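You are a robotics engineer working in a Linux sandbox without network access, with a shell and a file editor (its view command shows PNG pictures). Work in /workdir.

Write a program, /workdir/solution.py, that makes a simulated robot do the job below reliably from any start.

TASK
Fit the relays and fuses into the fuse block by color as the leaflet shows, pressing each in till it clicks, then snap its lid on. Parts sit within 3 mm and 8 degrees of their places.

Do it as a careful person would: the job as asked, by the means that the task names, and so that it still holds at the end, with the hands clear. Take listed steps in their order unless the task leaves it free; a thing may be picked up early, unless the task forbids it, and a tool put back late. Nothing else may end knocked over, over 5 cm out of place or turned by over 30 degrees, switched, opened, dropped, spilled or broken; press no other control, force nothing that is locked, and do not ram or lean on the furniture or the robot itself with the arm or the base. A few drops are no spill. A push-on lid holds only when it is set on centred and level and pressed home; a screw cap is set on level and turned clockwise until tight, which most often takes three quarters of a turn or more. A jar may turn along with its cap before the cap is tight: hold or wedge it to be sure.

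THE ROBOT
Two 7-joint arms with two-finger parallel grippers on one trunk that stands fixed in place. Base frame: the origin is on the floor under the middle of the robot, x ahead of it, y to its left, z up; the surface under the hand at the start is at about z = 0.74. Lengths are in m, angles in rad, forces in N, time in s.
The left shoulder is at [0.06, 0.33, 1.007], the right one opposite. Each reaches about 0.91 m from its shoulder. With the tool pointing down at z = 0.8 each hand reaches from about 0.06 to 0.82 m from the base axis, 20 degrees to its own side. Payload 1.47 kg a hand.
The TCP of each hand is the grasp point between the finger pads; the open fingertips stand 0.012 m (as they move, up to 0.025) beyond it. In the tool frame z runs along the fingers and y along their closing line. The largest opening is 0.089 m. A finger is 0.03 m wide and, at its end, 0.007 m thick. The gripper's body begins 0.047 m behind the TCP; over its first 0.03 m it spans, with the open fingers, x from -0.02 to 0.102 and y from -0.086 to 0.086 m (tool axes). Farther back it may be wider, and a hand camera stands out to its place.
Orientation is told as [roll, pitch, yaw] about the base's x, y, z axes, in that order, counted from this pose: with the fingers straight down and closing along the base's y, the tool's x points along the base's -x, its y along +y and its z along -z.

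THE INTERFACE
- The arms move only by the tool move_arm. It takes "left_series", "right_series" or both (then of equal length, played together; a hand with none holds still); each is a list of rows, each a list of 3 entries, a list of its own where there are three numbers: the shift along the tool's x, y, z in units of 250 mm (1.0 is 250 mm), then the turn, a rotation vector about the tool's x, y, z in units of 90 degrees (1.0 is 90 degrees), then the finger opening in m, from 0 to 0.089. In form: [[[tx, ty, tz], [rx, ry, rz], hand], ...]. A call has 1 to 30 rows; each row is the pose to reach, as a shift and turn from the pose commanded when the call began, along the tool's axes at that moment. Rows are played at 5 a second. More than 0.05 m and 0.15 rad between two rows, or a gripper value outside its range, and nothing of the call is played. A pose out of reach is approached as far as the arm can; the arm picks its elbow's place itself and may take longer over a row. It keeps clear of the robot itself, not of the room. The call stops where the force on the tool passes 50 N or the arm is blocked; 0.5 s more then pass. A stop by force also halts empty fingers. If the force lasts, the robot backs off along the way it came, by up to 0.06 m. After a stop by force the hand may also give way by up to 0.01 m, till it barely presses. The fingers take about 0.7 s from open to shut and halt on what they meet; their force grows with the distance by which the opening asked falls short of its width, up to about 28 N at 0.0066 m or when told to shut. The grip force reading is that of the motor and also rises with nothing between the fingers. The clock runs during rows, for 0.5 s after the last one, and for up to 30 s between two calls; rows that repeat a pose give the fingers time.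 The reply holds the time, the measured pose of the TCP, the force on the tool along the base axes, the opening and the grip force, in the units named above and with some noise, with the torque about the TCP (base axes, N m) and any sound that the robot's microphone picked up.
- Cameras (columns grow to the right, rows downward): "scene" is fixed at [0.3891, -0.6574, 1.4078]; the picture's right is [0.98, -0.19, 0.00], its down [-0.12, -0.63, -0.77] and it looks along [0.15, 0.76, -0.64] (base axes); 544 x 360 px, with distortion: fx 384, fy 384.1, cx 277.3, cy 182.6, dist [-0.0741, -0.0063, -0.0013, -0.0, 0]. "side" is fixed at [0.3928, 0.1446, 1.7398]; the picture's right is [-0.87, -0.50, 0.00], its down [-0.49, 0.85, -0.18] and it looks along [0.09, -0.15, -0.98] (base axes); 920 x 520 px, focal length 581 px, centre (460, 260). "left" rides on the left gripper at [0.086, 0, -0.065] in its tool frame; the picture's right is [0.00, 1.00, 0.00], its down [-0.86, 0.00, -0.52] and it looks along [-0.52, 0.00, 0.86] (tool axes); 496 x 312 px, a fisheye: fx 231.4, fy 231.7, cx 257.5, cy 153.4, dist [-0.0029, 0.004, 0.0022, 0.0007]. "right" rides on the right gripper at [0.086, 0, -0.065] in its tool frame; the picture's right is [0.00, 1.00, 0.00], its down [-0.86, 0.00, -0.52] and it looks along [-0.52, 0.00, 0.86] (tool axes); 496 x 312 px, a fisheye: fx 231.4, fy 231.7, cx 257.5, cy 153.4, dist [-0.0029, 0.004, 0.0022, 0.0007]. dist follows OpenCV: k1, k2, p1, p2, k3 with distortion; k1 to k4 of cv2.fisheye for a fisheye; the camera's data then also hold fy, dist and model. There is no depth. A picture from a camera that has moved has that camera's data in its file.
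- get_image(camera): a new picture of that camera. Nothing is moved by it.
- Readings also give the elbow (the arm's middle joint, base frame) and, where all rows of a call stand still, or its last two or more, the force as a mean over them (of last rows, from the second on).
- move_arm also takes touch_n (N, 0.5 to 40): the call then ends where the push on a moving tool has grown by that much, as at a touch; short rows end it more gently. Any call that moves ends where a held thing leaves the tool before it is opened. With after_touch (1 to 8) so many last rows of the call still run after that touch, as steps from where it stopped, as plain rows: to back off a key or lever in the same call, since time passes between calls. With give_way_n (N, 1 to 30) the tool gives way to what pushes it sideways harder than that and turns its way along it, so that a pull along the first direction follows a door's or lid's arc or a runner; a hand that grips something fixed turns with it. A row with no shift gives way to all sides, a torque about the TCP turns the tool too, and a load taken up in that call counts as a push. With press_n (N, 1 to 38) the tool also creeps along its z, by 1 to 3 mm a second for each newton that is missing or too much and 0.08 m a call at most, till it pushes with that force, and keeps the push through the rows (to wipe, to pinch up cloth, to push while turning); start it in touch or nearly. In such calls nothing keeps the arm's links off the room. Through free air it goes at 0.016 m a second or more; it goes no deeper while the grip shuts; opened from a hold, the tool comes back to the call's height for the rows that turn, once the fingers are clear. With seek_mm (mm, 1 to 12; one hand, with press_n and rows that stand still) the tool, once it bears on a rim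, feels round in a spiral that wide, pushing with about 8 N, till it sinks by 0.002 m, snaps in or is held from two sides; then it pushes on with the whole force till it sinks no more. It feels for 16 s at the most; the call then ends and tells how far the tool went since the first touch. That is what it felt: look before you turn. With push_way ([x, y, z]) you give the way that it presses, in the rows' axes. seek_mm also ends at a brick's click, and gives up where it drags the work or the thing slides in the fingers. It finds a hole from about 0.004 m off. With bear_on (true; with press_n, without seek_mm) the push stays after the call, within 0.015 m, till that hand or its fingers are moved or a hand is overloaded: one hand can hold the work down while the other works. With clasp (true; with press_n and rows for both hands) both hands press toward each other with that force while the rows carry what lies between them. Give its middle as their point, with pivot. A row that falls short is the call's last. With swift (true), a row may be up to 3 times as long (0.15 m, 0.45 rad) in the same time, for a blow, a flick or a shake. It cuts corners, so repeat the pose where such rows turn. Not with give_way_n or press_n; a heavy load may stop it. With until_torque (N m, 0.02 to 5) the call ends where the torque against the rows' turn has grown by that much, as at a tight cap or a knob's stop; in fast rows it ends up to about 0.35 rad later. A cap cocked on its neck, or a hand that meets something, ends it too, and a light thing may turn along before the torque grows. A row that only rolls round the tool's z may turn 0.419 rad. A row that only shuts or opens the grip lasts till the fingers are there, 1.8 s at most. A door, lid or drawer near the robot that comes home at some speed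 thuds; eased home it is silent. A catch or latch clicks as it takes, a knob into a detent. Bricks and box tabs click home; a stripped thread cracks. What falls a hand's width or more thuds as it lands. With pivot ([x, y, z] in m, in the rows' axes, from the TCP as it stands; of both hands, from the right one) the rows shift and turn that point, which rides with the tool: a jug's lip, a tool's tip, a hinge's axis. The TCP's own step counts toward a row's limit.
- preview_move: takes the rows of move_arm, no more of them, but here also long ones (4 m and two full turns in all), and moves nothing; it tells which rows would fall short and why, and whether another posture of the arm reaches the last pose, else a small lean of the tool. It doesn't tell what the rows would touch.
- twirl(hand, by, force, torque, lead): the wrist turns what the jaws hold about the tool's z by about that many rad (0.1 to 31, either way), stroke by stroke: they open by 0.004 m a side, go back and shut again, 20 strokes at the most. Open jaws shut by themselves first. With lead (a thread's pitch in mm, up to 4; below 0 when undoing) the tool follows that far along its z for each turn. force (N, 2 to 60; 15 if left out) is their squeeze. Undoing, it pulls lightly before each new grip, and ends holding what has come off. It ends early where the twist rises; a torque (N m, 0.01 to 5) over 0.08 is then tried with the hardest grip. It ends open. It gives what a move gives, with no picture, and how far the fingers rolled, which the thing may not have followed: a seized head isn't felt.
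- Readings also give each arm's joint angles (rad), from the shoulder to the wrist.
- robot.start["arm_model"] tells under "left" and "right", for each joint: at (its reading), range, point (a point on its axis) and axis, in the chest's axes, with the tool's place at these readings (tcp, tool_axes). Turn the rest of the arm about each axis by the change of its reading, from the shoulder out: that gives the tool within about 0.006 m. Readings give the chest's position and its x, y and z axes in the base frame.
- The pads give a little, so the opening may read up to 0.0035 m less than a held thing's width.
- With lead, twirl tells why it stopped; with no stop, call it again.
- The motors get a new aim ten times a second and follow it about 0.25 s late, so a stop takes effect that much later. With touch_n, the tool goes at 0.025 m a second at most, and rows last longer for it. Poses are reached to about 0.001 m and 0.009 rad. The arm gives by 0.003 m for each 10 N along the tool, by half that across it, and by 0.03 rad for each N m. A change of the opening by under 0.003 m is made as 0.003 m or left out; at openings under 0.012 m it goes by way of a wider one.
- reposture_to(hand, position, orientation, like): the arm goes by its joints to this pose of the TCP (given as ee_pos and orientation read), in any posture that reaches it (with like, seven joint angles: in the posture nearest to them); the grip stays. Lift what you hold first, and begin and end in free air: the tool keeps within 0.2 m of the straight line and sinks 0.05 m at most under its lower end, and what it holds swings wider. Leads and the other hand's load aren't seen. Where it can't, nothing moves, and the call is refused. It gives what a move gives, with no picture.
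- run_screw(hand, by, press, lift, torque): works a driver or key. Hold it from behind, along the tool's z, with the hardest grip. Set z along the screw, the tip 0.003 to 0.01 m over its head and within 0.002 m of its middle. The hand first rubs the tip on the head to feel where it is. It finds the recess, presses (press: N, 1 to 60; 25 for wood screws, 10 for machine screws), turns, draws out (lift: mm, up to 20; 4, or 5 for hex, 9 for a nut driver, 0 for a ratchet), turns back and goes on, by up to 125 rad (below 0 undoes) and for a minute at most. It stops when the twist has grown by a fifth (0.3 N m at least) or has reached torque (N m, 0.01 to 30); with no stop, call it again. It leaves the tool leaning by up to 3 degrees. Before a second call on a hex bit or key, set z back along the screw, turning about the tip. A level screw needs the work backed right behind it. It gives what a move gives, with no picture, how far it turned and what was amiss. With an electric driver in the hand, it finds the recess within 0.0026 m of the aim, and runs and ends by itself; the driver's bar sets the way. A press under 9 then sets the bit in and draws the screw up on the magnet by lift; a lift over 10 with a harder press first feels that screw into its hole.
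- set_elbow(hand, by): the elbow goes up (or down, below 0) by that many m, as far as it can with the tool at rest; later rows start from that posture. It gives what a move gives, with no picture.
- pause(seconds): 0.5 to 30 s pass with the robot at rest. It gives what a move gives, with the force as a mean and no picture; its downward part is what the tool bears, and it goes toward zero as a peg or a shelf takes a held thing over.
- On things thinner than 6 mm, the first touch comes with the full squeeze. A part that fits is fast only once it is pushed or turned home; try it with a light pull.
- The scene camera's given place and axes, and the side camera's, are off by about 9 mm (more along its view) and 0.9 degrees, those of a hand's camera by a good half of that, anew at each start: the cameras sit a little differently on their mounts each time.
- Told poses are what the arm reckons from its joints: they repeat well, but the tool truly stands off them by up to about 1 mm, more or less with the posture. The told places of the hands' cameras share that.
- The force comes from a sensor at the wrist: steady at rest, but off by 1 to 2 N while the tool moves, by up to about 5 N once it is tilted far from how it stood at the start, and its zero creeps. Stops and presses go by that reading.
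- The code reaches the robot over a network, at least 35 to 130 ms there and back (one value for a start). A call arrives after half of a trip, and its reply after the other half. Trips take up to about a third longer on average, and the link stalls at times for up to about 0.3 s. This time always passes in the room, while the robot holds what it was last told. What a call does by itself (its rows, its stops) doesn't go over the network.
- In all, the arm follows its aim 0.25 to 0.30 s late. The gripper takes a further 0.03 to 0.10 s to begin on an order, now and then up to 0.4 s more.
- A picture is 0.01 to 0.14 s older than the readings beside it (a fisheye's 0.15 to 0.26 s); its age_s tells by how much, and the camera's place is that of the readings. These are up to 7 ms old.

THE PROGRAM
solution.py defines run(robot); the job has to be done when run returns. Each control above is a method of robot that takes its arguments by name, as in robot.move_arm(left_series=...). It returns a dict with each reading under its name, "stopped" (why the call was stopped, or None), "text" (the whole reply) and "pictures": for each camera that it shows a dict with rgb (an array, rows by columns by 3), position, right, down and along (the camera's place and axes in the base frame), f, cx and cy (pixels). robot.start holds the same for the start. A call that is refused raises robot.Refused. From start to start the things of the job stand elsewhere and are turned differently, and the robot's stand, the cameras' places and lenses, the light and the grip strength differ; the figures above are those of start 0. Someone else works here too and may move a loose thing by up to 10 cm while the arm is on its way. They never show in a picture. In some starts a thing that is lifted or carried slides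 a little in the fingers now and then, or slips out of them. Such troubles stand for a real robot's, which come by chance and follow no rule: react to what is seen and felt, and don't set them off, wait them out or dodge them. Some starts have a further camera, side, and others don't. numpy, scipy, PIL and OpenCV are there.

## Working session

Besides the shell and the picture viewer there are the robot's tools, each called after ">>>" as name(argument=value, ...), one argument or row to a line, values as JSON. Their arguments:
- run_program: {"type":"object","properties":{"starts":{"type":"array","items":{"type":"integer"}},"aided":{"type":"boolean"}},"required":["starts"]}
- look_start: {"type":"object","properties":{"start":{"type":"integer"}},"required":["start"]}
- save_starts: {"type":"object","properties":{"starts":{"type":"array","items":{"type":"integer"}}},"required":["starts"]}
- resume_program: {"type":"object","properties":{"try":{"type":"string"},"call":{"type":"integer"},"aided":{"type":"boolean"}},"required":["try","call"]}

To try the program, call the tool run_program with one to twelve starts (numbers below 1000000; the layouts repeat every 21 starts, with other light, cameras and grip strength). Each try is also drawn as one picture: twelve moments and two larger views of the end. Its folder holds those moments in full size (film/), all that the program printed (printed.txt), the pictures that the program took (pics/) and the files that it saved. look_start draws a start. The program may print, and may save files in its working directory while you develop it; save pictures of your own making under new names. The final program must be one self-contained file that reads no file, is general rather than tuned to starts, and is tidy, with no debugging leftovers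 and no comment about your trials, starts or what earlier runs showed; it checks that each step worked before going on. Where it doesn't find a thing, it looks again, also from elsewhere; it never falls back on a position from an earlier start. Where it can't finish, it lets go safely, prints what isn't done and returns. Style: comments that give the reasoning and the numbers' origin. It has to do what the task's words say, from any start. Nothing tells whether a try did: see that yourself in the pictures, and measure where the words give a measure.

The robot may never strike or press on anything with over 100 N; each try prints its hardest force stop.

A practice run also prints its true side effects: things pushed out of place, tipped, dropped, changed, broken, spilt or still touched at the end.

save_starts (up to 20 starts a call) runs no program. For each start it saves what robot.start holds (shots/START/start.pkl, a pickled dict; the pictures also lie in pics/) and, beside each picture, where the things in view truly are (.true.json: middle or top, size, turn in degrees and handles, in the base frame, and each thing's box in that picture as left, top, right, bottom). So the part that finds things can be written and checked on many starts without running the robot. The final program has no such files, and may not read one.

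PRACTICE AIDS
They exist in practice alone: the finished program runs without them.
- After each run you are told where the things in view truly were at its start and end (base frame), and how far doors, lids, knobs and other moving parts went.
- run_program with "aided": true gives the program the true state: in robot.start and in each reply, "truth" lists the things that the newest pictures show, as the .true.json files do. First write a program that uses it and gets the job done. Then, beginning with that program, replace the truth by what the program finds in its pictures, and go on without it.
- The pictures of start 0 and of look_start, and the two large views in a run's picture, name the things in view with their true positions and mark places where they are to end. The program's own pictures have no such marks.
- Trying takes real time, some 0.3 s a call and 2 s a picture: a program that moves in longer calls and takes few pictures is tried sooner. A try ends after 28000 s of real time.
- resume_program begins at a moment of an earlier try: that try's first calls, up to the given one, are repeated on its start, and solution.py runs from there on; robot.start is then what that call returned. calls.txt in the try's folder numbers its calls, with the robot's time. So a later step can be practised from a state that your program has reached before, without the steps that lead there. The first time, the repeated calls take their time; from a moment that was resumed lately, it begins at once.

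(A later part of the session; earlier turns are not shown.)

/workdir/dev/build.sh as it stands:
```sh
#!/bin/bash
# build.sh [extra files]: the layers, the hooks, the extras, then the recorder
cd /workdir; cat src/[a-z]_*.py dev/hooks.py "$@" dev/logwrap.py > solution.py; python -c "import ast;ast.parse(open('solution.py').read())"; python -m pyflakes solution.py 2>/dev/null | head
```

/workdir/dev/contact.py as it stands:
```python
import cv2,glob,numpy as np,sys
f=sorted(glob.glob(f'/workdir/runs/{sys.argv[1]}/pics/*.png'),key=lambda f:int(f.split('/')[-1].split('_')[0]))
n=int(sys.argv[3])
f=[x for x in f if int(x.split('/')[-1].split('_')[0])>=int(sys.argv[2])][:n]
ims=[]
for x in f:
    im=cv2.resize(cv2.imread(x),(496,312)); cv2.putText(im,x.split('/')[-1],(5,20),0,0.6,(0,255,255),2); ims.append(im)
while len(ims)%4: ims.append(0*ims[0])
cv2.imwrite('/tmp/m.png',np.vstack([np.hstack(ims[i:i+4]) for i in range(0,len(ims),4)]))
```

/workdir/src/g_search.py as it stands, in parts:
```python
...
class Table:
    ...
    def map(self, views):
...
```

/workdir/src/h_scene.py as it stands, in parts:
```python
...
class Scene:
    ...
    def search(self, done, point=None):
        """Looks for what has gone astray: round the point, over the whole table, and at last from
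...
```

```bash
cd /workdir && cat src/i_grasps.py; python dev/contact.py 046_start174 0 20; dev/build.sh
```

```text
# ---------------------------------------------------------------- choosing a grasp

def clearance(poses, boxes, obstacles):
    """The least gap between boxes that ride with each pose and the obstacles, up to 30 mm."""
    room = np.full(len(poses), 0.03)
    for b in placed(poses, boxes) if len(poses) else ():
        points = corners(b).reshape(-1, 3)
        swept = (pose((points.min(0) + points.max(0)) / 2), np.ptp(points, axis=0) / 2)
        near = [o for o, gap in zip(obstacles, gaps([swept], obstacles)[0]) if gap < 0.03]
        if near:
            room = np.minimum(room, gaps([b], near).min((1, 2)))
    return room


def lowest(poses, boxes):
    return np.min([corners(b)[..., 2].min(-1) for b in placed(poses, boxes)], 0)


def under_pads(holds, points, width, margin=0.0):
    seen = apply(inv(holds), points)
    return (np.abs(seen[..., 0]) < 15 * MM - margin) & (seen[..., 2] < fingertip(width) - margin)


class Grasps:
    """The grasps that close along one axis of a thing, from above and at one tilt about that axis.

    holds: tool poses in the thing's frame, for all offsets along the fingers' width and all depths;
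    area: what the pads cover of its body, in square mm; room: the least gap on the way in, to the
    thing itself or to an obstacle, with the jaws open by play on either side.
    """

    def __init__(self, thing, axis, tilt, camera, floor, obstacles):
        (B, half), body = thing.shape.hull if axis == 2 else thing.shape.body, thing.shape.body
        self.axis, self.tilt, self.width = axis, tilt, 2 * half[axis]
        up = thing.pose[2, :3] * (np.arange(3) != axis)
        y = camera * np.eye(3)[axis]
        z = turn(tilt * y) @ (-np.sign(up) * (np.arange(3) == np.abs(up).argmax()))
        R = np.stack([np.cross(y, z), y, z], 1)
        start = -(np.abs(z) @ half) - fingertip(self.width)
        holds = pose(B[:3, 3], R) @ pose([(u, 0, start + depth) for u in np.arange(-24, 24.1, 1.5) * MM
                                          for depth in np.r_[5:10, 11:26:2] * MM])
        spots = np.stack(np.meshgrid(*[np.linspace(-0.97, 0.97, 30)] * 2), -1).reshape(-1, 2)
        face = np.insert(spots, axis, 0, axis=1) * body[1] + body[0][:3, 3]
        area = under_pads(holds, face, self.width).mean(1) * 4 * body[1].prod() / body[1][axis] / MM ** 2
        if axis == 2:       # end to end, one pad bears on the blades alone
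            area *= under_pads(holds, np.array([T[:3, 3] for T, _ in thing.shape.blades]), self.width, 2 * MM).mean(1)
        sound = (area > 35) & (lowest(thing.pose @ holds, hand_boxes(self.width)) > floor + 1.5 * MM)
        self.holds, self.area = holds[sound], area[sound]
        self.room, self.play = np.full(sound.sum(), -1.0), np.zeros(sound.sum())
        for play in np.array([7, 5, 3.5, 2.5, 1.5]) * MM:
            room = np.minimum(clearance(thing.pose @ self.holds, hand_boxes(self.width + 2 * play), obstacles), play)
            self.room, self.play = np.maximum(room, self.room), np.where(room > self.room, play, self.play)

    @classmethod
    def all(cls, thing, floor, obstacles, axes=(0, 1, 2)):
        return [cls(thing, axis, tilt, camera, floor, obstacles)
                for axis in axes if abs(thing.pose[2, axis]) < 0.6
                for tilt in np.radians([0, 15, -15, 22, -22, 30, -30, 45, -45]) for camera in (1, -1)]

    def worth(self):
        """Room counts most, up to the 4 mm that cover the errors of eye and arm."""
        return (np.minimum(self.room / MM, 4) + 0.1 * self.room / MM + np.sqrt(self.area) / 10
                - 1.5 * abs(self.tilt) - 0.7 * (self.axis == 2) - 100 * (self.room < 0.5 * MM))

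    def best(self, thing, hand, use, worth):
        k = worth.argmax()
        return Plan(thing, self.holds[k], hand, use, worth[k], self.room[k], min(OPEN, self.width + 2 * self.play[k]))

    def leaves_head(self, shape):
        """For a hand-over: square on, camera over the blades, and three fifths of the body left free."""
        covered = self.holds[:, 2, 3] + 15 * MM
        return (self.holds[:, 2, 0] < -0.99) & (covered < 0.4 * shape.size[2]) & (self.area > 45)

    def on_head(self, shape):
        """For pushing home: along the part, well centred, and with the tips clear of the collar."""
        tips = apply(self.holds, np.array([[x, 0, fingertip(self.width)] for x in (-15 * MM, 0, 15 * MM)]))
        return ((self.holds[:, 2, 2] < -0.95) & (np.abs(tips[:, 1, :2]).max(1) < 2 * MM)
                & (tips[..., 2].min(1) > 9.5 * MM) & (tips[:, 1, 2] < shape.size[2] - 8 * MM))


class Plan:
    """One hold by one hand, and what it is for: to 'fit', 'pass' on, 'move' or 'drag' the thing."""

    def __init__(self, thing, hold, hand, use, worth, room, opening=0.0, shift=None):
        self.thing, self.hold, self.hand, self.use, self.worth = thing, hold, hand, use, worth
        self.room, self.opening, self.shift = room, opening, shift

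    @property
    def tool(self):
        return self.thing.pose @ self.hold


def best_of(plans):
    """Whatever rules a plan out takes 100 off its worth."""
    return max((plan for plan in plans if plan and plan.worth > -50), key=lambda plan: plan.worth, default=None)


def backed(T, ceiling):
    """The tool drawn back along its axis till the fingertips are clear of all that stands under the ceiling."""
    rise = np.maximum(ceiling + 0.01 - lowest(T, finger_boxes(0.03)), 0.02)
    return T @ pose(np.multiply.outer(rise / T[..., 2, 2], EZ))


def reaches(hand, T, ceiling):
    return in_reach(hand, T, 0.008) & in_reach(hand, backed(T, ceiling), 0.008)


def strain(hand, T):
    """What counts against a pose: a stretched arm, and a roll near the wrist's stop, which swings the elbow out."""
    return 2 * stretch(hand, T) + 1.5 * (np.abs(posture(hand, T)[..., 6] - np.radians(170)) > np.radians(160))


def shunned(hand, poses, failures):
    """What failed before is put back behind other ways of taking the thing."""
    return sum(2.0 * ((np.linalg.norm(poses[:, :3, 3] - T[:3, 3], axis=1) < 0.012)
                      & (np.abs(poses[:, :3, :3] - T[:3, :3]).max((1, 2)) < 0.2))
               for tried, T in failures if tried == hand)


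def plan_part(table, part, home, failures):
    """The best grasp of a part that is to go to the pose home, or, with none, just out of the way."""
    plans, shape, standing = [], part.shape, abs(part.pose[2, 2]) > 0.7
    for grasps in Grasps.all(part, table.height, table.obstacles(part)):
        tools = part.pose @ grasps.holds
        for hand in HANDS if len(tools) else ():
            worth = (grasps.worth() - 100 * ~reaches(hand, tools, table.ceiling) - shunned(hand, tools, failures)
                     - strain(hand, tools))
            # A standing part that can't go straight in is laid down, which takes a tilted grasp.
            uses = {"move": worth + 3 * abs(grasps.tilt) * standing - 1.5 * standing}
            if home is not None and standing:
                fits = [reaches(hand, home @ pose(R=yawed(a)) @ grasps.holds, table.ceiling) for a in (0, np.pi)]
                uses["fit"] = worth + 3 - 100 * ~(grasps.on_head(shape) & (fits[0] | fits[1]))
            elif home is not None and reaches(OTHER[hand], home @ pose(0.04 * EZ, DOWN), table.ceiling):
                uses["pass"] = worth + 2.7 - 100 * ~grasps.leaves_head(shape)
            plans += [grasps.best(part, hand, use, value) for use, value in uses.items()]
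    return best_of(plans)


def drags(table, part):
    """Shifts that gain a part room, or bring it nearer the 0.7 m that an upright hand reaches.
    Returns pairs of gain and shift, the best first."""
    shifts = np.array([length * yawed(angle)[:, 0] for length in (0.02, 0.035, 0.05)
                       for angle in np.radians(np.arange(0, 360, 15))])
    steps = np.linspace(0, 1, 8)[:, None, None] * shifts
    room = gaps(placed(pose(steps), part.boxes), table.obstacles(part)).min(2)
    # On its way the part may come no nearer to anything that it all but touches.
    free = (room >= np.minimum(room[0], 2 * MM) - 0.3 * MM).all((0, 2))
    free &= gaps(placed(pose(1.5 * shifts), part.boxes[:1]), [table.board])[:, 0, 0] < 8 * MM
    far = np.min([np.linalg.norm((part.centre + steps - SHOULDER[hand])[..., :2], axis=-1) for hand in HANDS], 0)
    ease = np.minimum(room.min(2), 0.016) - 0.5 * np.maximum(far - 0.7, 0)
    gain = ease[-1] - ease[0] - 0.1 * np.linalg.norm(shifts, axis=1)
    return [(gain[n], shifts[n]) for n in np.argsort(-gain) if free[n] and gain[n] > 0]


def touching(point, R):
    """Tool poses with the axes R in which the shut fingers rest their lowest edge on a point."""
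    tips = corners(box((-15, 15), (-6.5, 6.5), (0, 0)))[::2] + fingertip(0) * EZ
    weight = np.exp(-(R[:, 2] @ tips.T) / (0.5 * MM))
    return pose(point, R) @ pose(-(weight @ tips) / weight.sum(1, keepdims=True))


def plan_drag(table, part, failures):
    """For a part that the fingers can't get round: they press on its top, shut, and slide it."""
    obstacles, (B, half), plans = table.obstacles(part) + [table.board], part.boxes[0], []
    k = np.abs(B[2, :3]).argmax()
    top = B[:3, 3] + np.sign(B[2, k]) * half[k] * B[:3, k]
    leans = (0, 0.2, 0.35, 0.5, 0.65, 0.8, 1.0)
    for (gain, shift), hand, lean in itertools.product(drags(table, part)[:8], HANDS, leans):
        out = unit(np.cross(top - SHOULDER[hand], EZ))
        tools = touching(top, np.array([pointing(yaw, lean * out) for yaw in np.radians(np.arange(0, 360, 15))]))
        path = np.array([moved(tools, share * shift) for share in np.linspace(0, 1, 5)])
        clear = clearance(path.reshape(-1, 4, 4), hand_boxes(0), obstacles).reshape(len(path), -1).min(0)
        worth = (np.minimum(clear / MM, 4) / 4 + gain / 0.01 - 2 * lean - 1 - 100 * (clear < 1 * MM)
                 - 100 * ~reaches(hand, path, table.ceiling).all(0) - shunned(hand, tools, failures)
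                 - 0.1 * np.abs(posture(hand, tools)[:, 6] - np.pi))
        best = worth.argmax()
        plans.append(Plan(part, inv(part.pose) @ tools[best], hand, "drag", worth[best], clear[best], shift=shift))
    return best_of(plans)


def lid_home(block, lid):
    """The lid's pose on the block, the way round that it lies."""
    return block @ pose(-LID_OVERLAP * EZ, yawed(np.pi * (block[:3, 0] @ lid[:3, 0] < 0)))


def plan_lid(table, failures):
    """The best grasp over the middle of the lid's handle, by a hand that also reaches the block with it."""
    lid, plans = Part("lid", table.lid), []
    for grasps in Grasps.all(lid, table.height, table.obstacles("lid") + lid.boxes[:1]):
        tools, homes = lid.pose @ grasps.holds, lid_home(table.block, lid.pose) @ grasps.holds
        off_centre = np.linalg.norm((grasps.holds @ pose(0.018 * EZ))[:, :2, 3], axis=1)
        for hand in HANDS if len(tools) else ():
            reached = np.all([in_reach(hand, moved(T, rise * EZ), 0.008) for T in (tools, homes)
                              for rise in (0, 0.08)], 0) & reaches(hand, tools, table.ceiling)
            worth = (grasps.worth() - 100 * ~reached - shunned(hand, tools, failures) - 200 * off_centre
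                     - strain(hand, tools) - 0.1 * np.abs(posture(hand, tools)[:, 6] - np.pi))
            plans.append(grasps.best(lid, hand, "fit", worth))
    return best_of(plans)
```

View /tmp/m.png

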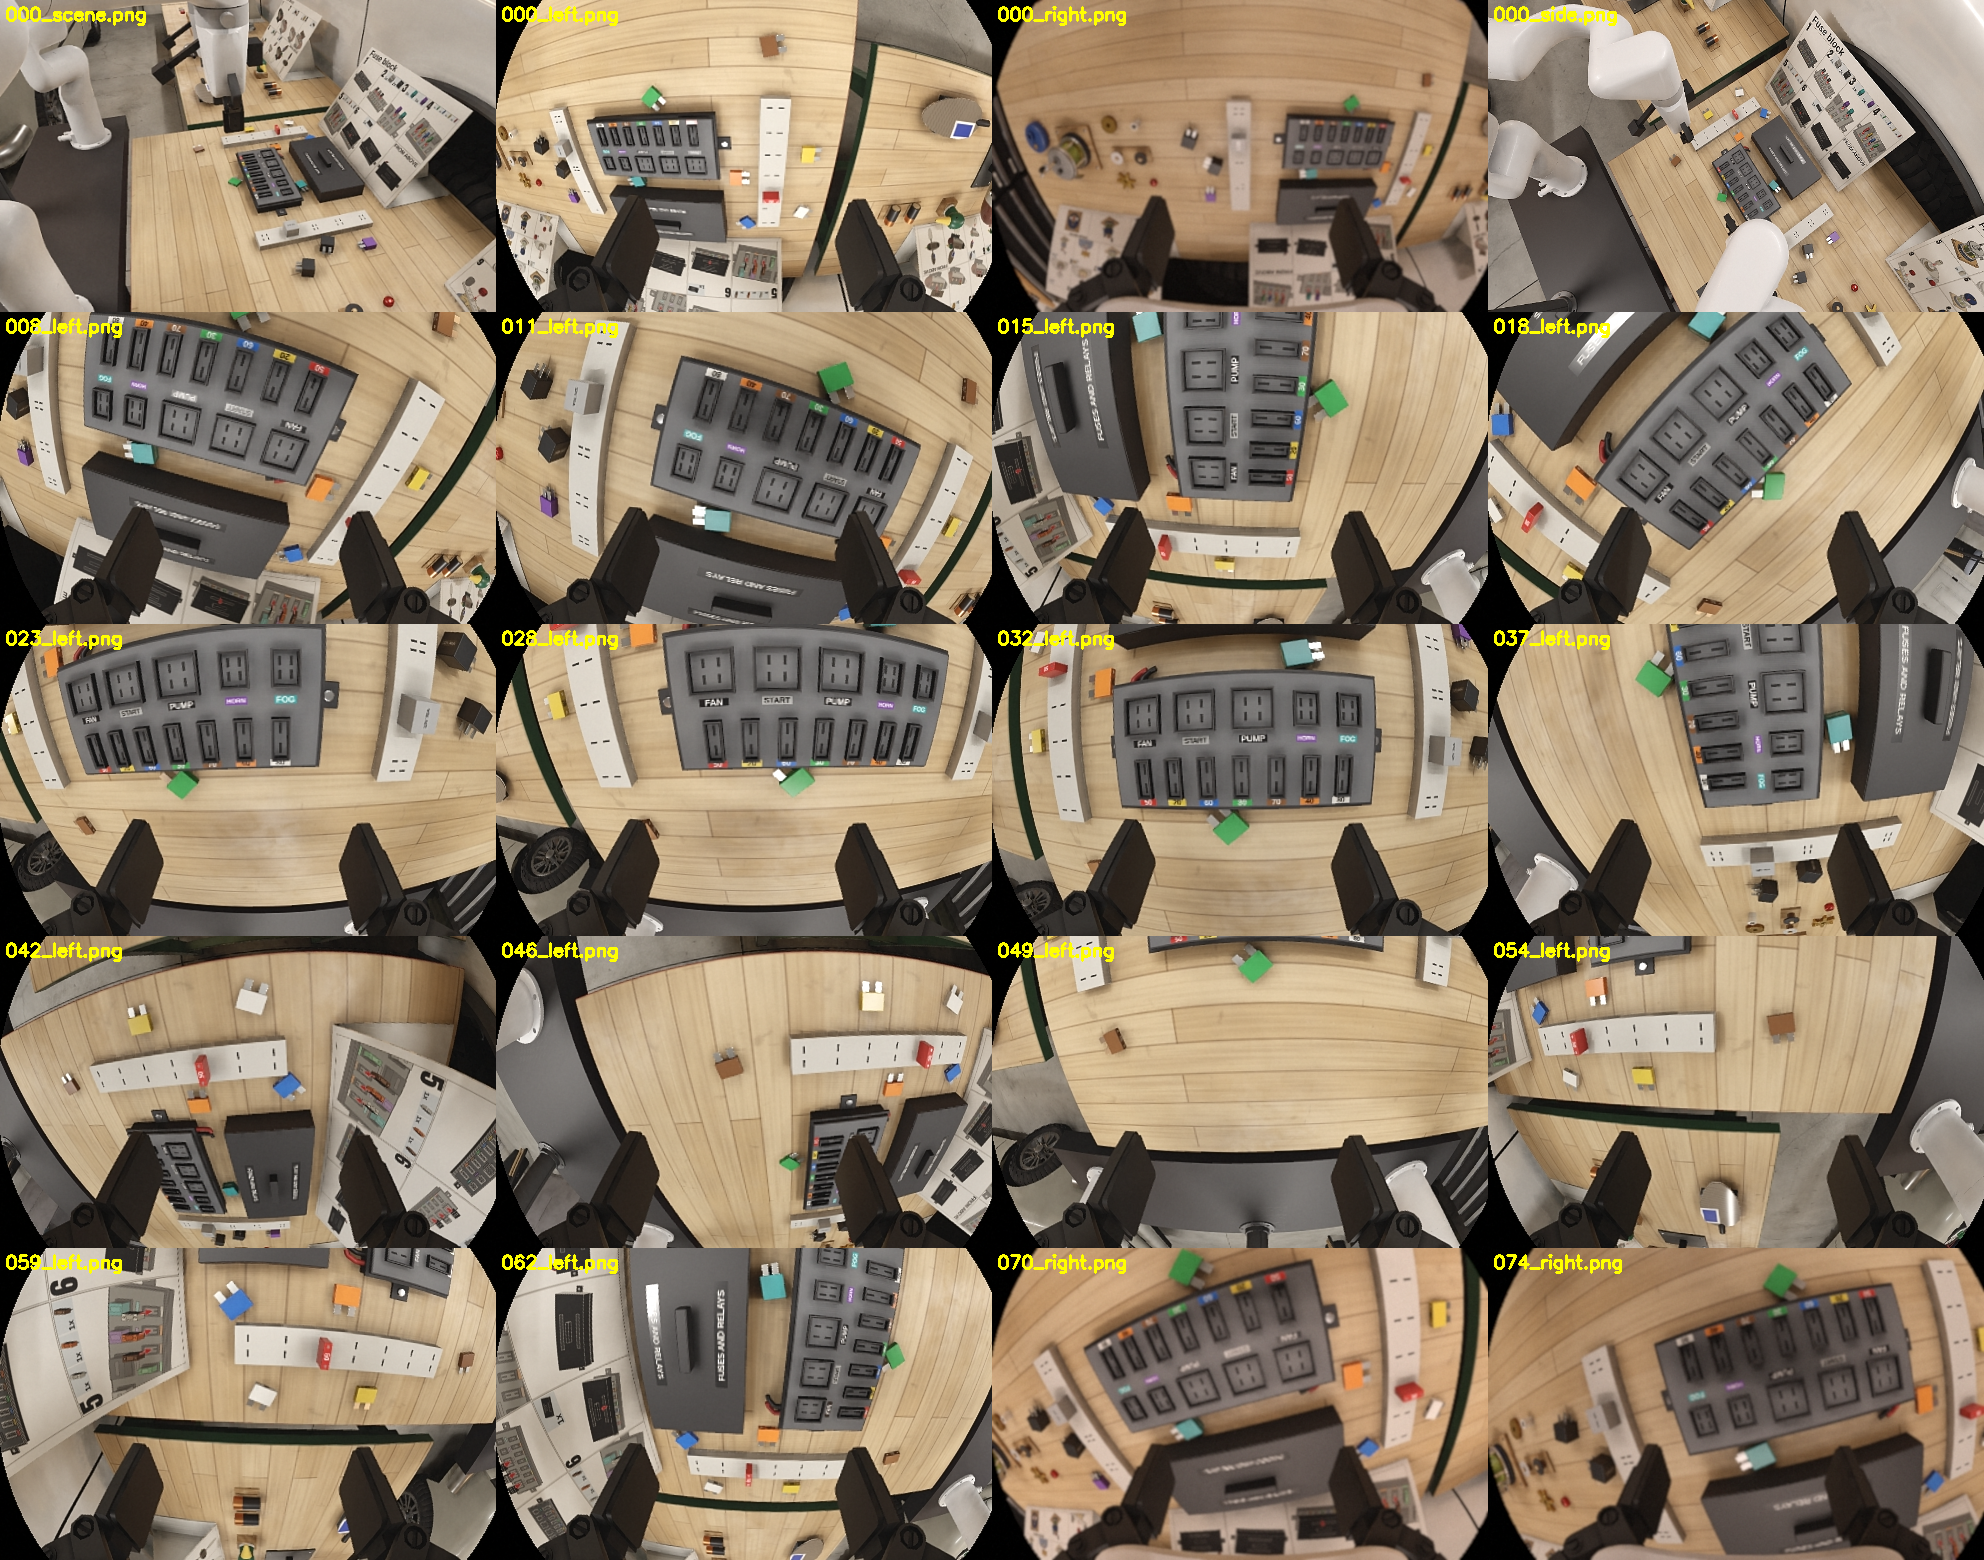

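```bash
cd /workdir && sed -n 255,450p src/g_search.py; cat dev/replay.py
```

```text
    """Boxes round the patches of a mask. Small things nearby are taken to be up to 45 mm tall."""
    count, labels = cv2.connectedComponents(cv2.morphologyEx(mask.astype(np.uint8), cv2.MORPH_OPEN, np.ones((2, 2))))
    boxes = [upright_box(grid[labels == k], CELL, 0.045) for k in range(1, count) if (labels == k).sum() >= 8]
    return [b for b in boxes if b[1].max() < 0.075]


class Table:
    """Where everything stands, as last seen."""

    def __init__(self, block):
        self.block, self.lid, self.leaflet, self.headroom = block, None, None, HEADROOM
        self.strips, self.parts, self.seated, self.clutter, self.hunches = [], [], [], [], []
        self.bumps = []     # boxes round the spots where a hand met something unseen
        self.grid = apply(block, np.stack(np.meshgrid(
            np.arange(-0.38, 0.42, CELL), np.arange(-0.55, 0.55, CELL), -BLOCK_HEIGHT, indexing="ij"), -1)[:, :, 0])
        self.top, self.bare = np.ones(self.grid.shape[:2], bool), np.zeros(self.grid.shape[:2], bool)
        self.board = placed(block, [box((-900, 900), (-900, 900), (-60, -30))])[0]

    @property
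    def height(self):
        return self.block[2, 3] - BLOCK_HEIGHT

    @property
    def ceiling(self):
        return self.height + self.headroom

    def supports(self, but=None):
        """What a part can rest on, the table first: pairs of box and stuff."""
        dark = placed(self.block, BLOCK_BOXES[:3])
        if self.lid is not None and but != "lid":
            dark += placed(self.lid, LID_BOXES)
        return ([(self.board, "wood")] + [(b, "dark") for b in dark]
                + [(placed(T, [STRIP_BOX])[0], "paper") for T in self.strips])

    def rests(self):
        """The supports, and the collars, on which a dropped part may come to lie."""
        return self.supports() + [(b, "dark") for b in placed(self.block, BLOCK_BOXES[3:])]

    def tall(self):
        """The leaflet, and the next workplaces: they have fixtures from half a metre to either
        side, and their own leaflets in the far corners."""
        if self.leaflet is None:
            return []
        front = (inv(self.block) @ self.leaflet)[0, 3] / MM - 15
        return placed(self.leaflet, [LEAFLET_STAND]) + placed(
            self.block, [box(x, (s * y, s * 800), (-30, z))
                         for x, y, z in (((front, 700), 395, 240), ((-400, 700), 500, 130)) for s in (-1, 1)])

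    def seated_parts(self):
        return [Part(socket[0], self.block @ seat(socket)) for socket in self.seated]

    def known(self, but=None):
        return (self.supports(but) + [(b, "print") for b in self.tall()]
                + [(part.boxes[0], part.kind) for part in self.parts + self.seated_parts() if part is not but])

    def obstacles(self, but=None):
        """Everything on the table that a hand must keep off."""
        return (placed(self.block, BLOCK_BOXES[3:]) + [b for b, _ in self.supports(but)[1:]]
                + self.tall() + self.clutter + [part.boxes[0] for part in self.seated_parts()]
                + [b for part in self.parts if part is not but for b in part.boxes])

    def sights(self, views, but=None):
        known = self.known(but)
        Sight.map.cache_clear()     # the earlier sights are done with
        return [Sight(view, known) for view in views]

    def missing(self):
        """The kinds of the parts that are neither seated nor known to lie somewhere."""
        kinds = [socket[0] for socket in SOCKETS if socket not in self.seated]
        for part in self.parts:
            kinds.remove(part.kind)
        return kinds

    def complete(self):
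        return self.lid is not None and not self.missing()

    def find_lid(self, views):
        self.lid = None
        sights = self.sights(views)
        score, T = search_box(sights, "dark", OUTLINES[LID], self.grid)
        if len(self.seated) == len(SOCKETS):
            debug("   flat lid %.2f" % score, T[:3, 3].round(3))
            fallen = max(search_fallen_lid(sights, T, 0.03),
                         search_fallen_lid(sights, moved(self.block, -BLOCK_HEIGHT * EZ), 0.1), key=lambda fit: fit[0])
            if fallen[0] > score + 0.05:
                score, T = fallen
        self.lid = T if score > 0.25 else None
        debug("   lid %.2f" % score, T[:3, 3].round(3))

    def find_parts(self, views):
        """Where two kinds claim one spot (brown and orange, grey and white), the better fit has it."""
        if not self.missing():
            return
        reach = np.min([np.linalg.norm(self.grid - SHOULDER[hand], axis=-1) for hand in HANDS], 0)
        allowed = self.top & ~footprint(self.tall(), self.grid) & (reach < 0.94)    # 0.91 m and the fingertips
        self.hunches = search_parts(self.sights(views), self.missing(), self.grid, allowed, self.rests())
        for part in self.hunches:
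            if part.kind in self.missing() and self.credible(part):
                self.add(part)
                debug("   found", part.kind, "%.2f" % part.score, part.centre.round(3), part.slotted, part.pose[2, :3].round(2))

    def refit(self, kind, point, views):
        """Adds a part of this kind if the views show one about the point, and returns it.
        While the fit is less than good, the search widens: to 35 mm round, then to any way up."""
        sights, rests = self.sights(views), self.rests()
        if not sights:
            return None
        fits = [fit_part(sights, kind, point, rests)]
        if fits[0].score < 0.8:
            near = np.linalg.norm((self.grid - point)[..., :2], axis=-1) < 0.035
            fits += [part for part in search_parts(sights, [kind], self.grid, near, rests)
                     if np.linalg.norm((part.centre - point)[:2]) < 0.045]
        best = max(fits, key=lambda part: part.score)
        if 0.1 < best.score < 0.8 and len(sights) > 1 and gaps(best.boxes, self.obstacles()).min() < 8 * MM:
            fits.append(tumbled(sights, best))
        debug("   refit", kind, [("%.2f" % p.score, ((p.centre - point) * 1e3).round().tolist(), p.pose[2, :3].round(2).tolist()) for p in sorted(fits, key=lambda p: -p.score)[:2]])
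        for part in sorted(fits, key=lambda part: -part.score):
            if self.credible(part) and true_kind(sights, part) == kind:
                self.add(part)
                return part
        return None

    def credible(self, part):
        """Parts that are there mostly score from 0.5 up, while other things and shadows stay under 0.4.
        Where the wood was bare before there is nothing to mistake for a part, but a shadow for a brown one.
        Nor can it be inside another thing, though it may dip into the block's sockets."""
        under = self.bare[footprint(grown(part.boxes[:1], CELL), self.grid)]
        newcomer = part.kind != "brown" and under.sum() > 0.9 * under.size
        return part.score > (0.28 if newcomer else 0.42) and all(
            gaps(part.boxes[:1], [b]).min() > (-10 if stuff == "dark" else -4) * MM for b, stuff in self.known())

    def add(self, part):
        self.parts.append(part)
        self.clutter = [b for b in self.clutter if np.linalg.norm(b[0][:2, 3] - part.centre[:2]) > 0.02]

    def confirm(self, part, views):
        """Whether the part still lies where it was seen; if so its pose is brought up to date."""
        sights = clearest(self.sights(views, part), part.centre + 0.012 * EZ, 3)
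        if not sights:
            return True
        score, T = OUTLINES[part.shape].refine(sights, part.kind, part.pose, np.eye(3),
                                               [1.5 * MM, 1.5 * MM, 0, 0, 0, 0.05], 1.0, 0.01)
        debug("   confirm", part.kind, "%.2f" % part.score, "%.2f" % score, np.round((T - part.pose)[:2, 3] * 1e3, 1))
        if score + 0.35 * part.slotted < 0.55 * min(part.score, 1.0):
            return False
        part.pose = T
        return True

    def confirm_lid(self, views):
        """From near by its ends are out of sight, so a small shift along its length means nothing."""
        sights = clearest(self.sights(views, "lid"), apply(self.lid, LID_HANDLE[0][None, :3, 3])[0] + 0.01 * EZ, 4)
        score, T = refine_box(sights, "dark", OUTLINES[LID], self.lid)
        debug("   confirm lid %.2f" % score, np.round((T - self.lid)[:2, 3] * 1e3, 1))
        across, along = (inv(self.lid) @ T)[:2, 3]
        if score < 0.2 or abs(across) > 6 * MM or abs(along) > 12 * MM:
            return False
        self.lid = T @ pose(-along * EY)
        return True

    def update(self, views):
        """Forgets what the views show to be gone, and searches them for all that is missing."""
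        if self.lid is None or (self.shown(views, self.lid[:3, 3] + 0.06 * EZ) and not self.confirm_lid(views)):
            self.find_lid(views)
        self.parts = [part for part in self.parts
                      if not self.shown(views, part.centre + 0.02 * EZ) or self.confirm(part, views)]
        self.find_parts(views)

    def shown(self, views, point):
        """Whether the point lies near, and well within, one of the views."""
        return any(np.linalg.norm(ray) < 0.3 and unit(ray)[2] > 0.85
                   for ray in (apply(inv(view.pose), point[None])[0] for view in views))

    def map(self, views):
        self.find_lid(views)
        score, T = search_leaflet(self.sights(views), self.grid)
        self.leaflet = T if score > 0.07 else None
        for _ in range(2):
            score, T = search_box(self.sights(views), "paper", STRIP_OUTLINE, self.grid)
            if score > 0.4:
                self.strips.append(T)
        self.bare = bare_wood(self.sights(views), self.grid)
        self.top = table_top(self.bare)
        self.board = upright_box(self.grid[self.top] - 0.02 * EZ, 0, 0.02)
        self.find_parts(views)
        explained = placed(self.block, BLOCK_BOXES) + [b for b, _ in self.known()[1:]] + [
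            placed(part.pose, [part.shape.hull])[0] for part in self.parts]
        inland = cv2.erode(self.top.astype(np.uint8), np.ones((7, 7))) > 0
        self.clutter = blobs(inland & ~self.bare & ~footprint(grown(explained, 0.02), self.grid), self.grid)
from lib import *
import pickle as _pickle, types
_h=open('/workdir/dev/hooks.py').read()
exec(_h[_h.index('def _state'):_h.index('def _truth')])
class Run:
    def __init__(s,name):
        s.name=name; s.dir=sorted(glob.glob(f'/workdir/runs/{name}*'))[0]
        s.L=pickle.load(open(s.dir+'/log.pkl','rb')); s.N=pickle.load(open(s.dir+'/notes.pkl','rb'))
        s.start=s.dec(s.L[0][2])
    def dec(s,r):
        return dict(r,pictures={c:dict(p,rgb=cv2.imdecode(p['rgb'],1)) for c,p in r['pictures'].items()})
    def reading(s,c):
        while s.L[c][0]=='get_image' or not isinstance(s.L[c][2],dict): c-=1
        return s.L[c][2]
    def job(s,c,tag=None):
        i,t,b=[n for n in s.N if n[0]<=c and tag in(None,n[1])][-1]; d=pickle.loads(b)
        j=Job(types.SimpleNamespace(start=s.start,Refused=Exception)); _restore(j,d['state']); j.arms.reading=s.reading(c); j.hand=d['hand']; return j
    def shots(s,a,b): return [c for c in range(a,b+1) if s.L[c][0]=='get_image']
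    def view(s,j,c):
        h=s.L[c][1]['camera']; return View(j.eyes[h],s.dec(s.L[c][2])['pictures'][h],s.reading(c)[h+'_finger_gap'])
    def truth(s,c,kind,near):
        tr=[t for t in s.L[c][2].get('truth',[]) if kind in t['name'].split()]
        return min(tr,key=lambda t:np.linalg.norm(t['centre']-near)) if tr else None
def draw(view,boxes,colour=(0,255,0),im=None,k=2):
    if im is None: im=cv2.resize(bgr(view.rgb),None,fx=k,fy=k,interpolation=cv2.INTER_CUBIC)
    for b in boxes:
        P=corners(b)
        for i in range(8):
            for j in range(i):
                if bin(i^j).count('1')==1:
                    px=(view.project(np.linspace(P[i],P[j],8))+.5)*k-.5
                    cv2.polylines(im,[np.round(px*4).astype(np.int32)],False,colour,1,cv2.LINE_AA,2)
    return im
def sheet(ims,cols,out='/tmp/m.png'):
    ims=list(ims)
    while len(ims)%cols: ims.append(0*ims[0])
    cv2.imwrite(out,np.vstack([np.hstack(ims[i:i+cols]) for i in range(0,len(ims),cols)]))
```

```bash
cd /workdir && for r in runs/0*_start{6,27,111,132,153}; do [ -f $r/debug.txt ] && echo $r && grep -n -E "teal" $r/debug.txt | head -12; done; cat dev/lib.py | head -20; sed -n 1,90p src/b_things.py; grep -n "def hand_boxes" -B22 -A22 src/c_arms.py
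```

```text
runs/025_start27
6:  96    found teal 1.10 [ 0.617 -0.07   0.748] False [0. 1. 0.]
60: 231 teal move right room 0.7 worth 0.2 t 369.1
61: 239    refit teal ('1.20', array([-0.6,  0.7,  0. ]), array([0., 1., 0.]), 'teal')
62: 239 teal move right room 1.1 worth 0.6 t 384.4
63: 243    confirm teal 1.20 1.30 [-0.   0.3]
67: 263    refit teal ('1.36', array([-0.8, -0.3,  0.1]), array([0., 1., 0.]), 'teal')
68: 263 teal pass right room 7.0 worth 7.9 t 424.7
69: 267    confirm teal 1.36 1.19 [ 0.4 -0.5]
runs/040_start132
10:  99    found teal 1.03 [ 0.617 -0.07   0.749] False [0. 1. 0.]
61: 236 teal move right room 0.9 worth 0.4 t 374.7
62: 244    refit teal [('1.19', [-0.0, -0.0, 0.0], [0.0, 1.0, 0.0])]
63: 244 teal move right room 1.0 worth 0.5 t 393.4
64: 248    confirm teal 1.19 1.11 [0.5 0.5]
68: 268    refit teal [('1.09', [-0.0, -0.0, -0.0], [0.0, 1.0, 0.0])]
69: 268 teal pass right room 7.0 worth 7.9 t 434.3
70: 272    confirm teal 1.09 1.22 [-0.  -0.6]
runs/043_start153
9: 100    found teal 1.01 [ 0.617 -0.07   0.748] False [0. 1. 0.]
61: 231 teal move right room 1.0 worth 0.6 t 360.0
62: 239    refit teal [('1.21', [-0.0, -0.0, -0.0], [0.0, 1.0, 0.0])]
63: 239 teal move right room 0.5 worth 0.0 t 377.4
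64: 244    confirm teal 1.21 1.26 [0.2 0.5]
68: 264    refit teal [('1.30', [0.0, -0.0, -0.0], [0.0, 1.0, 0.0])]
69: 264 teal pass right room 7.0 worth 7.8 t 417.1
70: 268    confirm teal 1.30 1.17 [ 0.  -0.7]
import sys,glob,time,pickle,json,os
sys.path.insert(0,'/workdir/dev')
from cam import load,truth
from montage import mont
debug=lambda *a:None
for _f in sorted(glob.glob('/workdir/src/[a-y]_*.py')):
    exec(compile(open(_f).read(),_f,'exec'),globals())
np.set_printoptions(precision=4,suppress=True,linewidth=160)
def toolof(st,h): return pose(st[h+'_ee_pos'],Rotation.from_euler('xyz',st[h+'_orientation']).as_matrix()@DOWN)
def bgr(x): return np.clip(x[...,::-1],0,255).astype(np.uint8).copy()
def getlog(run):
    d=sorted(glob.glob(f'/workdir/runs/{run}*'))[0] if '/' not in run else run
    L=pickle.load(open(d+'/log.pkl','rb'))
    for n,k,r in L:
        if isinstance(r,dict):
            for p in r.get('pictures',{}).values(): p['rgb']=cv2.imdecode(p['rgb'],1)
    return L
def tail(L,a,b=None):
    for i,(n,k,r) in list(enumerate(L))[a:b]:
        if n=='move_arm' and isinstance(r,dict):


# ---------------------------------------------------------------- the things
# Sizes are in mm and were measured on the kit. Where things stand is always looked up.

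class Shape:
    """A fuse or relay. Its frame: x across the width, y through the thickness, z from the
    blades to the head, with the origin where the blades leave the body."""

    def __init__(self, width, thickness, length, blade_x, blade_y, blade_width):
        self.size = np.array([width, thickness, length]) * MM
        self.body = box((-width / 2, width / 2), (-thickness / 2, thickness / 2), (0, length))
        self.blades = [box((x - blade_width / 2, x + blade_width / 2), (y - 0.5, y + 0.5), (-12, 0))
                       for x in (-blade_x, blade_x) for y in sorted({-blade_y, blade_y})]
        self.boxes = [self.body] + self.blades
        self.hull = box((-width / 2, width / 2), (-thickness / 2, thickness / 2), (-12, length))


BLADE = 12 * MM
FUSE = Shape(29, 9, 22, 8.3, 0, 8)
BIG_RELAY = Shape(28, 28, 25, 6.2, 5.6, 6.3)
SMALL_RELAY = Shape(23, 16, 25, 5, 4, 4.8)

# Each part's shape, and its red, green and blue under a light in which the table's wood reads WOOD.
WOOD = np.array([170.0, 152.0, 125.0])
KINDS = {
    "black": (BIG_RELAY, (36, 36, 38)), "grey": (BIG_RELAY, (146, 148, 151)),
    "teal": (SMALL_RELAY, (60, 148, 155)), "purple": (SMALL_RELAY, (116, 80, 160)),
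    "red": (FUSE, (178, 56, 52)), "yellow": (FUSE, (195, 176, 70)), "blue": (FUSE, (56, 108, 186)),
    "green": (FUSE, (62, 148, 82)), "brown": (FUSE, (118, 82, 54)), "orange": (FUSE, (205, 130, 60)),
    "white": (FUSE, (211, 212, 213)),
}

# The leaflet's steps 2 to 5: colour and socket (x, y) in the block's frame. That frame lies in
# the middle of the top face, with x from the fuse row to the relay row.
STEPS = (
    (("grey", 25, 36), ("black", 25, 82), ("black", 25, -10)),
    (("teal", 25, -88), ("purple", 25, -52)),
    (("green", -29, 0), ("blue", -29, 28), ("yellow", -29, 56), ("red", -29, 84)),
    (("white", -29, -84), ("orange", -29, -56), ("brown", -29, -28)),
)
SOCKETS = [socket for step in STEPS for socket in step]

BLOCK_HEIGHT = 30 * MM
COLLAR_HEIGHT, COLLAR_PLAY, COLLAR_WALL = 5.0, 0.5, 2.0
BLOCK_BODY = box((-55, 55), (-115, 115), (-30, 0))
BLOCK_BOXES = [BLOCK_BODY,
               box((-59, 59), (-119, 119), (-9, -6)),         # the ledge that takes the lid
               box((-11, 11), (-137, 137), (-30, -24)),       # bolted tabs
               box((-47, 42), (-99, 99), (0, COLLAR_HEIGHT))]  # all collars
STRIP_BOX = box((-135, 135), (-20, 20), (0, 17))
# The leaflet's frame lies in its face, at the middle of its foot; it leans back by 28 degrees.
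LEAFLET_LEAN, LEAFLET_FACE = turn(0.49 * EY), box((0, 1), (-210, 210), (0, 300))
LEAFLET_STAND = box((0, 175), (-210, 210), (0, 300))
LID_BODY, LID_HANDLE = box((-58, 58), (-118, 118), (0, 37)), box((-6, 6), (-32.5, 32.5), (37, 55))
LID_BOXES = [LID_BODY, LID_HANDLE]
LID_OVERLAP = 6 * MM    # its rim comes down over the block as far as the ledge
# How high things stand on the table: the lid with its handle, and a seated relay, are 55 mm tall.
# Once it has been let go of, the lid may lie on the block (79 mm), or aslant on the relays.
HEADROOM, LID_HEADROOM = 58 * MM, 100 * MM


class LID:
    """As a thing to be held, the lid is its handle."""
    body, hull, boxes = LID_HANDLE, LID_HANDLE, LID_BOXES


def fingertip(gap):
    """How far the tips stand beyond the TCP: they swing on links as the jaws close."""
    return np.interp(gap / MM, (0, 15, 29, 45, 60, 89), (25, 25.5, 25, 23.7, 21.2, 12.3)) * MM


def finger_boxes(gap):
    g, t = gap / MM / 2, fingertip(gap) / MM
    return [box((-x, x), (s * g, s * (g + y)), (t - back, t - front))
            for s in (-1, 1)
            for x, y, front, back in ((15, 6.5, 0, 40), (11, 13.5, 10, 45), (18, 18, 40, 55))]


def hand_boxes(gap):
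    """The gripper in its tool frame: fingers, links, body, wrist, side box and camera."""
    links = np.interp(gap / MM, (0, 40, 89), (55, 74, 88))
    return finger_boxes(gap) + [
        box((-12, 12), (-links, links), (-90, fingertip(gap) / MM - 54)),
        box((-38, 38), (-56, 56), (-130, -47)), box((-50, 50), (-50, 50), (-290, -130)),
        box((-58, -30), (-20, 20), (-123, -83)), box((30, 115), (-16, 16), (-125, -62))]
```

>>> run_program(
  starts=[174],
  aided=true,
)

```text
start 174: the program ran to its end; ended at 1050 s after 659 calls; force stops 0; side effects: none; picture: runs/047_start174/film.png
truly, at the start (base frame, m): red fuse middle [0.633, 0.185, 0.762], turned 0.0 degrees; yellow fuse middle [0.558, 0.251, 0.744], turned 90.0 degrees; blue fuse middle [0.73, 0.138, 0.744], turned -51.0 degrees; green fuse middle [0.46, -0.002, 0.744], turned 42.0 degrees; brown fuse middle [0.384, 0.18, 0.744], turned 103.0 degrees; orange fuse middle [0.609, 0.129, 0.744], turned 89.0 degrees; white fuse middle [0.696, 0.256, 0.744], turned 67.0 degrees; black relay middle [0.597, -0.282, 0.754], turned -115.0 degrees; grey relay middle [0.535, -0.225, 0.764], turned 0.0 degrees; black relay middle [0.532, -0.322, 0.754], turned 159.0 degrees; purple relay middle [0.685, -0.295, 0.748], turned 179.0 degrees; teal relay middle [0.619, -0.075, 0.748], turned -78.0 degrees; fuse block lid middle [0.7, -0.02, 0.767], turned -90.0 degrees; spacer sleeve middle [0.503, -0.44, 0.751], turned -90.0 degrees; carbon drag washer middle [0.58, -0.443, 0.761], turned -90.0 degrees
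truly, at the end (base frame, m): red fuse middle [0.511, 0.064, 0.775], turned 90.0 degrees; yellow fuse middle [0.511, 0.036, 0.775], turned 90.0 degrees; blue fuse middle [0.511, 0.008, 0.775], turned 90.0 degrees; green fuse middle [0.511, -0.02, 0.775], turned 90.0 degrees; brown fuse middle [0.511, -0.048, 0.775], turned 90.0 degrees; orange fuse middle [0.511, -0.076, 0.775], turned 90.0 degrees; white fuse middle [0.511, -0.104, 0.775], turned 90.0 degrees; black relay middle [0.565, -0.03, 0.777], turned -90.0 degrees; grey relay middle [0.565, 0.016, 0.777], turned -90.0 degrees; black relay middle [0.565, 0.062, 0.777], turned -90.0 degrees; purple relay middle [0.565, -0.072, 0.777], turned -90.0 degrees; teal relay middle [0.619, -0.075, 0.748], turned -78.0 degrees; fuse block lid middle [0.7, -0.02, 0.767], turned -90.0 degrees; spacer sleeve middle [0.503, -0.44, 0.751], turned -90.0 degrees; main gear middle [0.503, -0.515, 0.744], turned -90.0 degrees; carbon drag washer middle [0.58, -0.443, 0.761], turned -90.0 degrees
 233 TROUBLE teal part the fingers can't get at it 
 233 TROUBLE teal part the fingers can't get at it 
 233 TROUBLE teal part the fingers can't get at it 
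 657 TROUBLE teal part the fingers can't get at it 
 659 RESULT ['the teal part is not fitted', 'the lid is not on'] 1050.2
```

```bash
cd /workdir && cat > dev/t_margins.py <<'E'
import glob,re,collections
d=collections.defaultdict(list); seen=collections.Counter()
for f in sorted(glob.glob('runs/0*_start*/debug.txt')):
    n,s=map(int,re.findall(r'\d+',f)[:2])
    if n<24: continue
    seen[s%21]+=1
    for l in open(f):
        m=re.search(r'\d+ (\w+) (\w+) (\w+) room (\S+) worth (\S+) t',l)
        if m and (float(m[4])<2.0 or m[2]=='drag'): d[s%21,m[1],m[2]].append((s,float(m[4]),float(m[5])))
print(sorted(seen.items()))
for k in sorted(d): print(k,d[k][-6:])
E
python dev/t_margins.py; sed -n 1,200p src/h_scene.py | sed -n 18,80p; sed -n 132,200p src/h_scene.py
```

```text
[(0, 2), (1, 2), (2, 2), (3, 4), (4, 3), (5, 5), (6, 4), (7, 4), (8, 4), (9, 7), (10, 5), (11, 4), (12, 4), (13, 3), (14, 3), (15, 4), (16, 3), (17, 2), (18, 1), (19, 1), (20, 1)]
(1, 'green', 'drag') [(43, 4.9, 0.9), (43, 4.8, 0.9)]
(2, 'red', 'drag') [(149, 4.4, 0.6)]
(6, 'teal', 'move') [(27, 0.7, 0.2), (27, 1.1, 0.6), (132, 0.9, 0.4), (132, 1.0, 0.5), (153, 1.0, 0.6), (153, 0.5, 0.0)]
(7, 'green', 'move') [(133, 1.9, 1.6)]
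(9, 'grey', 'pass') [(30, 1.8, 4.5), (30, 1.8, 4.5)]
(10, 'purple', 'drag') [(52, 12.4, 1.3), (136, 12.5, 1.3), (157, 11.9, 1.3)]
(13, 'white', 'move') [(34, 1.9, 1.9), (118, 1.5, 1.7), (118, 1.5, 1.7), (139, 1.5, 1.7), (139, 1.5, 1.7)]
(14, 'white', 'move') [(35, 1.6, 1.7), (35, 1.6, 1.7), (119, 1.5, 1.6), (119, 1.5, 1.6), (140, 1.6, 1.7), (140, 1.6, 1.6)]
(15, 'blue', 'drag') [(57, 9.1, 0.1), (57, 11.4, 0.0), (57, 13.6, -0.2), (57, 12.7, -0.1), (57, 9.0, 1.2), (120, 9.0, 1.2)]
(18, 'yellow', 'drag') [(60, 4.7, 0.8)]
(18, 'yellow', 'move') [(60, 1.4, 1.7), (60, 1.4, 1.7)]
(20, 'green', 'drag') [(62, 6.5, 0.9)]
        return TABLE_Z if self.block is None else self.block[2, 3] - BLOCK_HEIGHT

    @property
    def ceiling(self):
        return self.height + HEADROOM if self.table is None else self.table.ceiling

    def obstacles(self):
        """Hands travel above all that lies on the table, so it doesn't matter if some of it is moved."""
        slab = placed(pose(self.ceiling * EZ), [box((0, 1500), (-1000, 1000), (-150, 0))])
        if self.table is not None and self.table.tall():
            return slab + self.table.tall()
        if self.block is None:
            return slab
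        # Till the leaflet is found, the hands keep off all that is more than 0.24 m behind the block.
        behind = self.block @ pose([0.24, 0, -BLOCK_HEIGHT], LEAFLET_LEAN)
        return slab + placed(behind, [box((0, 100), (-800, 400), (0, 300))])

    def picture(self, hand):
        """Fisheye pictures are up to 0.26 s old, so the hand first stands still for a moment."""
        self.arms.rest(hand, 1)
        taken = self.robot.get_image(camera=hand)["pictures"][hand]
        return View(self.eyes[hand], taken, self.arms.gap(hand))

    def go(self, hand, T):
        self.arms.go(hand, T, self.obstacles())

    def park(self, hand):
        self.arms.park(hand, self.obstacles())

    def aimed(self, hand, target, R, distance, ahead, aside=0.0):
        """The tool's pose with axes R that has the target so far from the camera, at the angles
        ahead (towards the fingers) and aside from the tool's axis."""
        ray = unit(np.array([-np.tan(ahead), np.tan(aside), 1.0]))
        return pose(target - R @ (self.eyes[hand].mount[:3, 3] + distance * ray), R)

    def outwards(self, hand, point):
        """The rotation axis that swings the fingers away from the shoulder, which adds reach."""
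        return unit(np.cross(point - SHOULDER[hand], EZ))

    def tour(self, hand, stops):
        """A picture at each stop (target, yaw, lean, distance, ahead), leaning out where needed."""
        views = []
        for target, yaw, lean, distance, ahead in stops:
            for extra in np.arange(0, 0.7, 0.1):
                R = pointing(SIDE[hand] * yaw, lean + extra * self.outwards(hand, target))
                T = self.aimed(hand, target, R, distance, ahead)
                if in_reach(hand, T) and self.arms.route(hand, T, grown(self.obstacles(), 0.01)) is not None:
                    self.go(hand, T)
                    views.append(self.picture(hand))
                    break
        return views

    def find_block(self):
        """Searches the first pictures, then views from elsewhere, till 8 of 12 sockets agree."""
        def pictures():
            for hand in HANDS:
                yield View(self.eyes[hand], self.robot.start["pictures"][hand], self.arms.gap(hand))
            for hand in HANDS:
                self.park(OTHER[hand])
                for x, y in ((0.55, 0.0), (0.55, 0.25), (0.4, 0.1), (0.7, 0.1), (0.55, 0.45)):
                    target = np.array([x, y * SIDE[hand], TABLE_Z])
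                    yield from self.tour(hand, [(target, 0.3, np.zeros(3), 0.38, 0.4)])


    def vantage(self, hand, target, earlier):
        """Goes to a near viewpoint on the target that differs from the earlier views."""
        now, options = self.arms.posture(hand), []
        for yaw, lean, distance, ahead, aside in itertools.product(
                np.arange(0, 2 * np.pi, np.pi / 8), (0, 0.2, 0.4), (0.155, 0.2), (0.25, 0.5), (-0.4, 0, 0.4)):
            R = pointing(yaw, lean * self.outwards(hand, target))
            options.append(self.aimed(hand, target, R, distance, ahead, aside))
        options = np.array(options)
        options = options[in_reach(hand, options)]
        sight = (options @ self.eyes[hand].mount)[:, :3, 3] - target
        q = posture(hand, options)
        cost = (0.25 * np.abs(q[:, 6] - now[6]) + np.linalg.norm(q[:, 3:6], axis=1)
                + 10 * np.linalg.norm(sight, axis=1) + 2 * (1 - unit(sight)[:, 2]))
        for view in earlier:
            angle = np.arccos(np.clip(unit(sight) @ unit(view.pose[:3, 3] - target), -1, 1))
            cost += 4 * np.maximum(0.65 - angle, 0)
        blockers = [b for b, _ in self.table.supports()[1:]]
        for offset in 0.015 * np.array([EX, -EX, EY, -EY]):
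            cost += 0.7 * (first_hit(target + offset, sight - offset, blockers)[0] < 1)
        for k in np.argsort(cost)[:80]:
            if self.arms.route(hand, options[k], grown(self.obstacles(), 0.008)) is not None:
                self.go(hand, options[k])
                return [self.picture(hand)]
        return []

    def nearer(self, point):
        """The hand that is nearer to a point, with the other one put out of its way."""
        hand = min(HANDS, key=lambda h: np.linalg.norm(SHOULDER[h] - point))
        self.park(OTHER[hand])
        return hand

    def study(self, point):
        """Two near views of a point, from different sides."""
        hand, views = self.nearer(point), []
        for _ in range(2):
            views += self.vantage(hand, point, views)
        return views

    def search(self, done, point=None):
        """Looks for what has gone astray: round the point, over the whole table, and at last from
        near by at whatever bears some likeness to a missing part."""
        table = self.table
        if point is not None:
            target = np.r_[point[:2], self.height]
            stops = [(target, yaw, np.zeros(3), 0.24, 0.35) for yaw in (1.6, 3.1, 4.6)]
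            table.update(self.tour(self.nearer(point), stops))
            if done():
                return
        views = []
        self.rounds += 1
        for hand in HANDS:
            self.park(OTHER[hand])
            views += self.overlook(hand)
        table.update(views)
        for hunch in [part for part in table.hunches if part.kind in table.missing()][:8]:
            if not done() and hunch.kind in table.missing():
                table.refit(hunch.kind, hunch.centre, self.study(hunch.centre))
```

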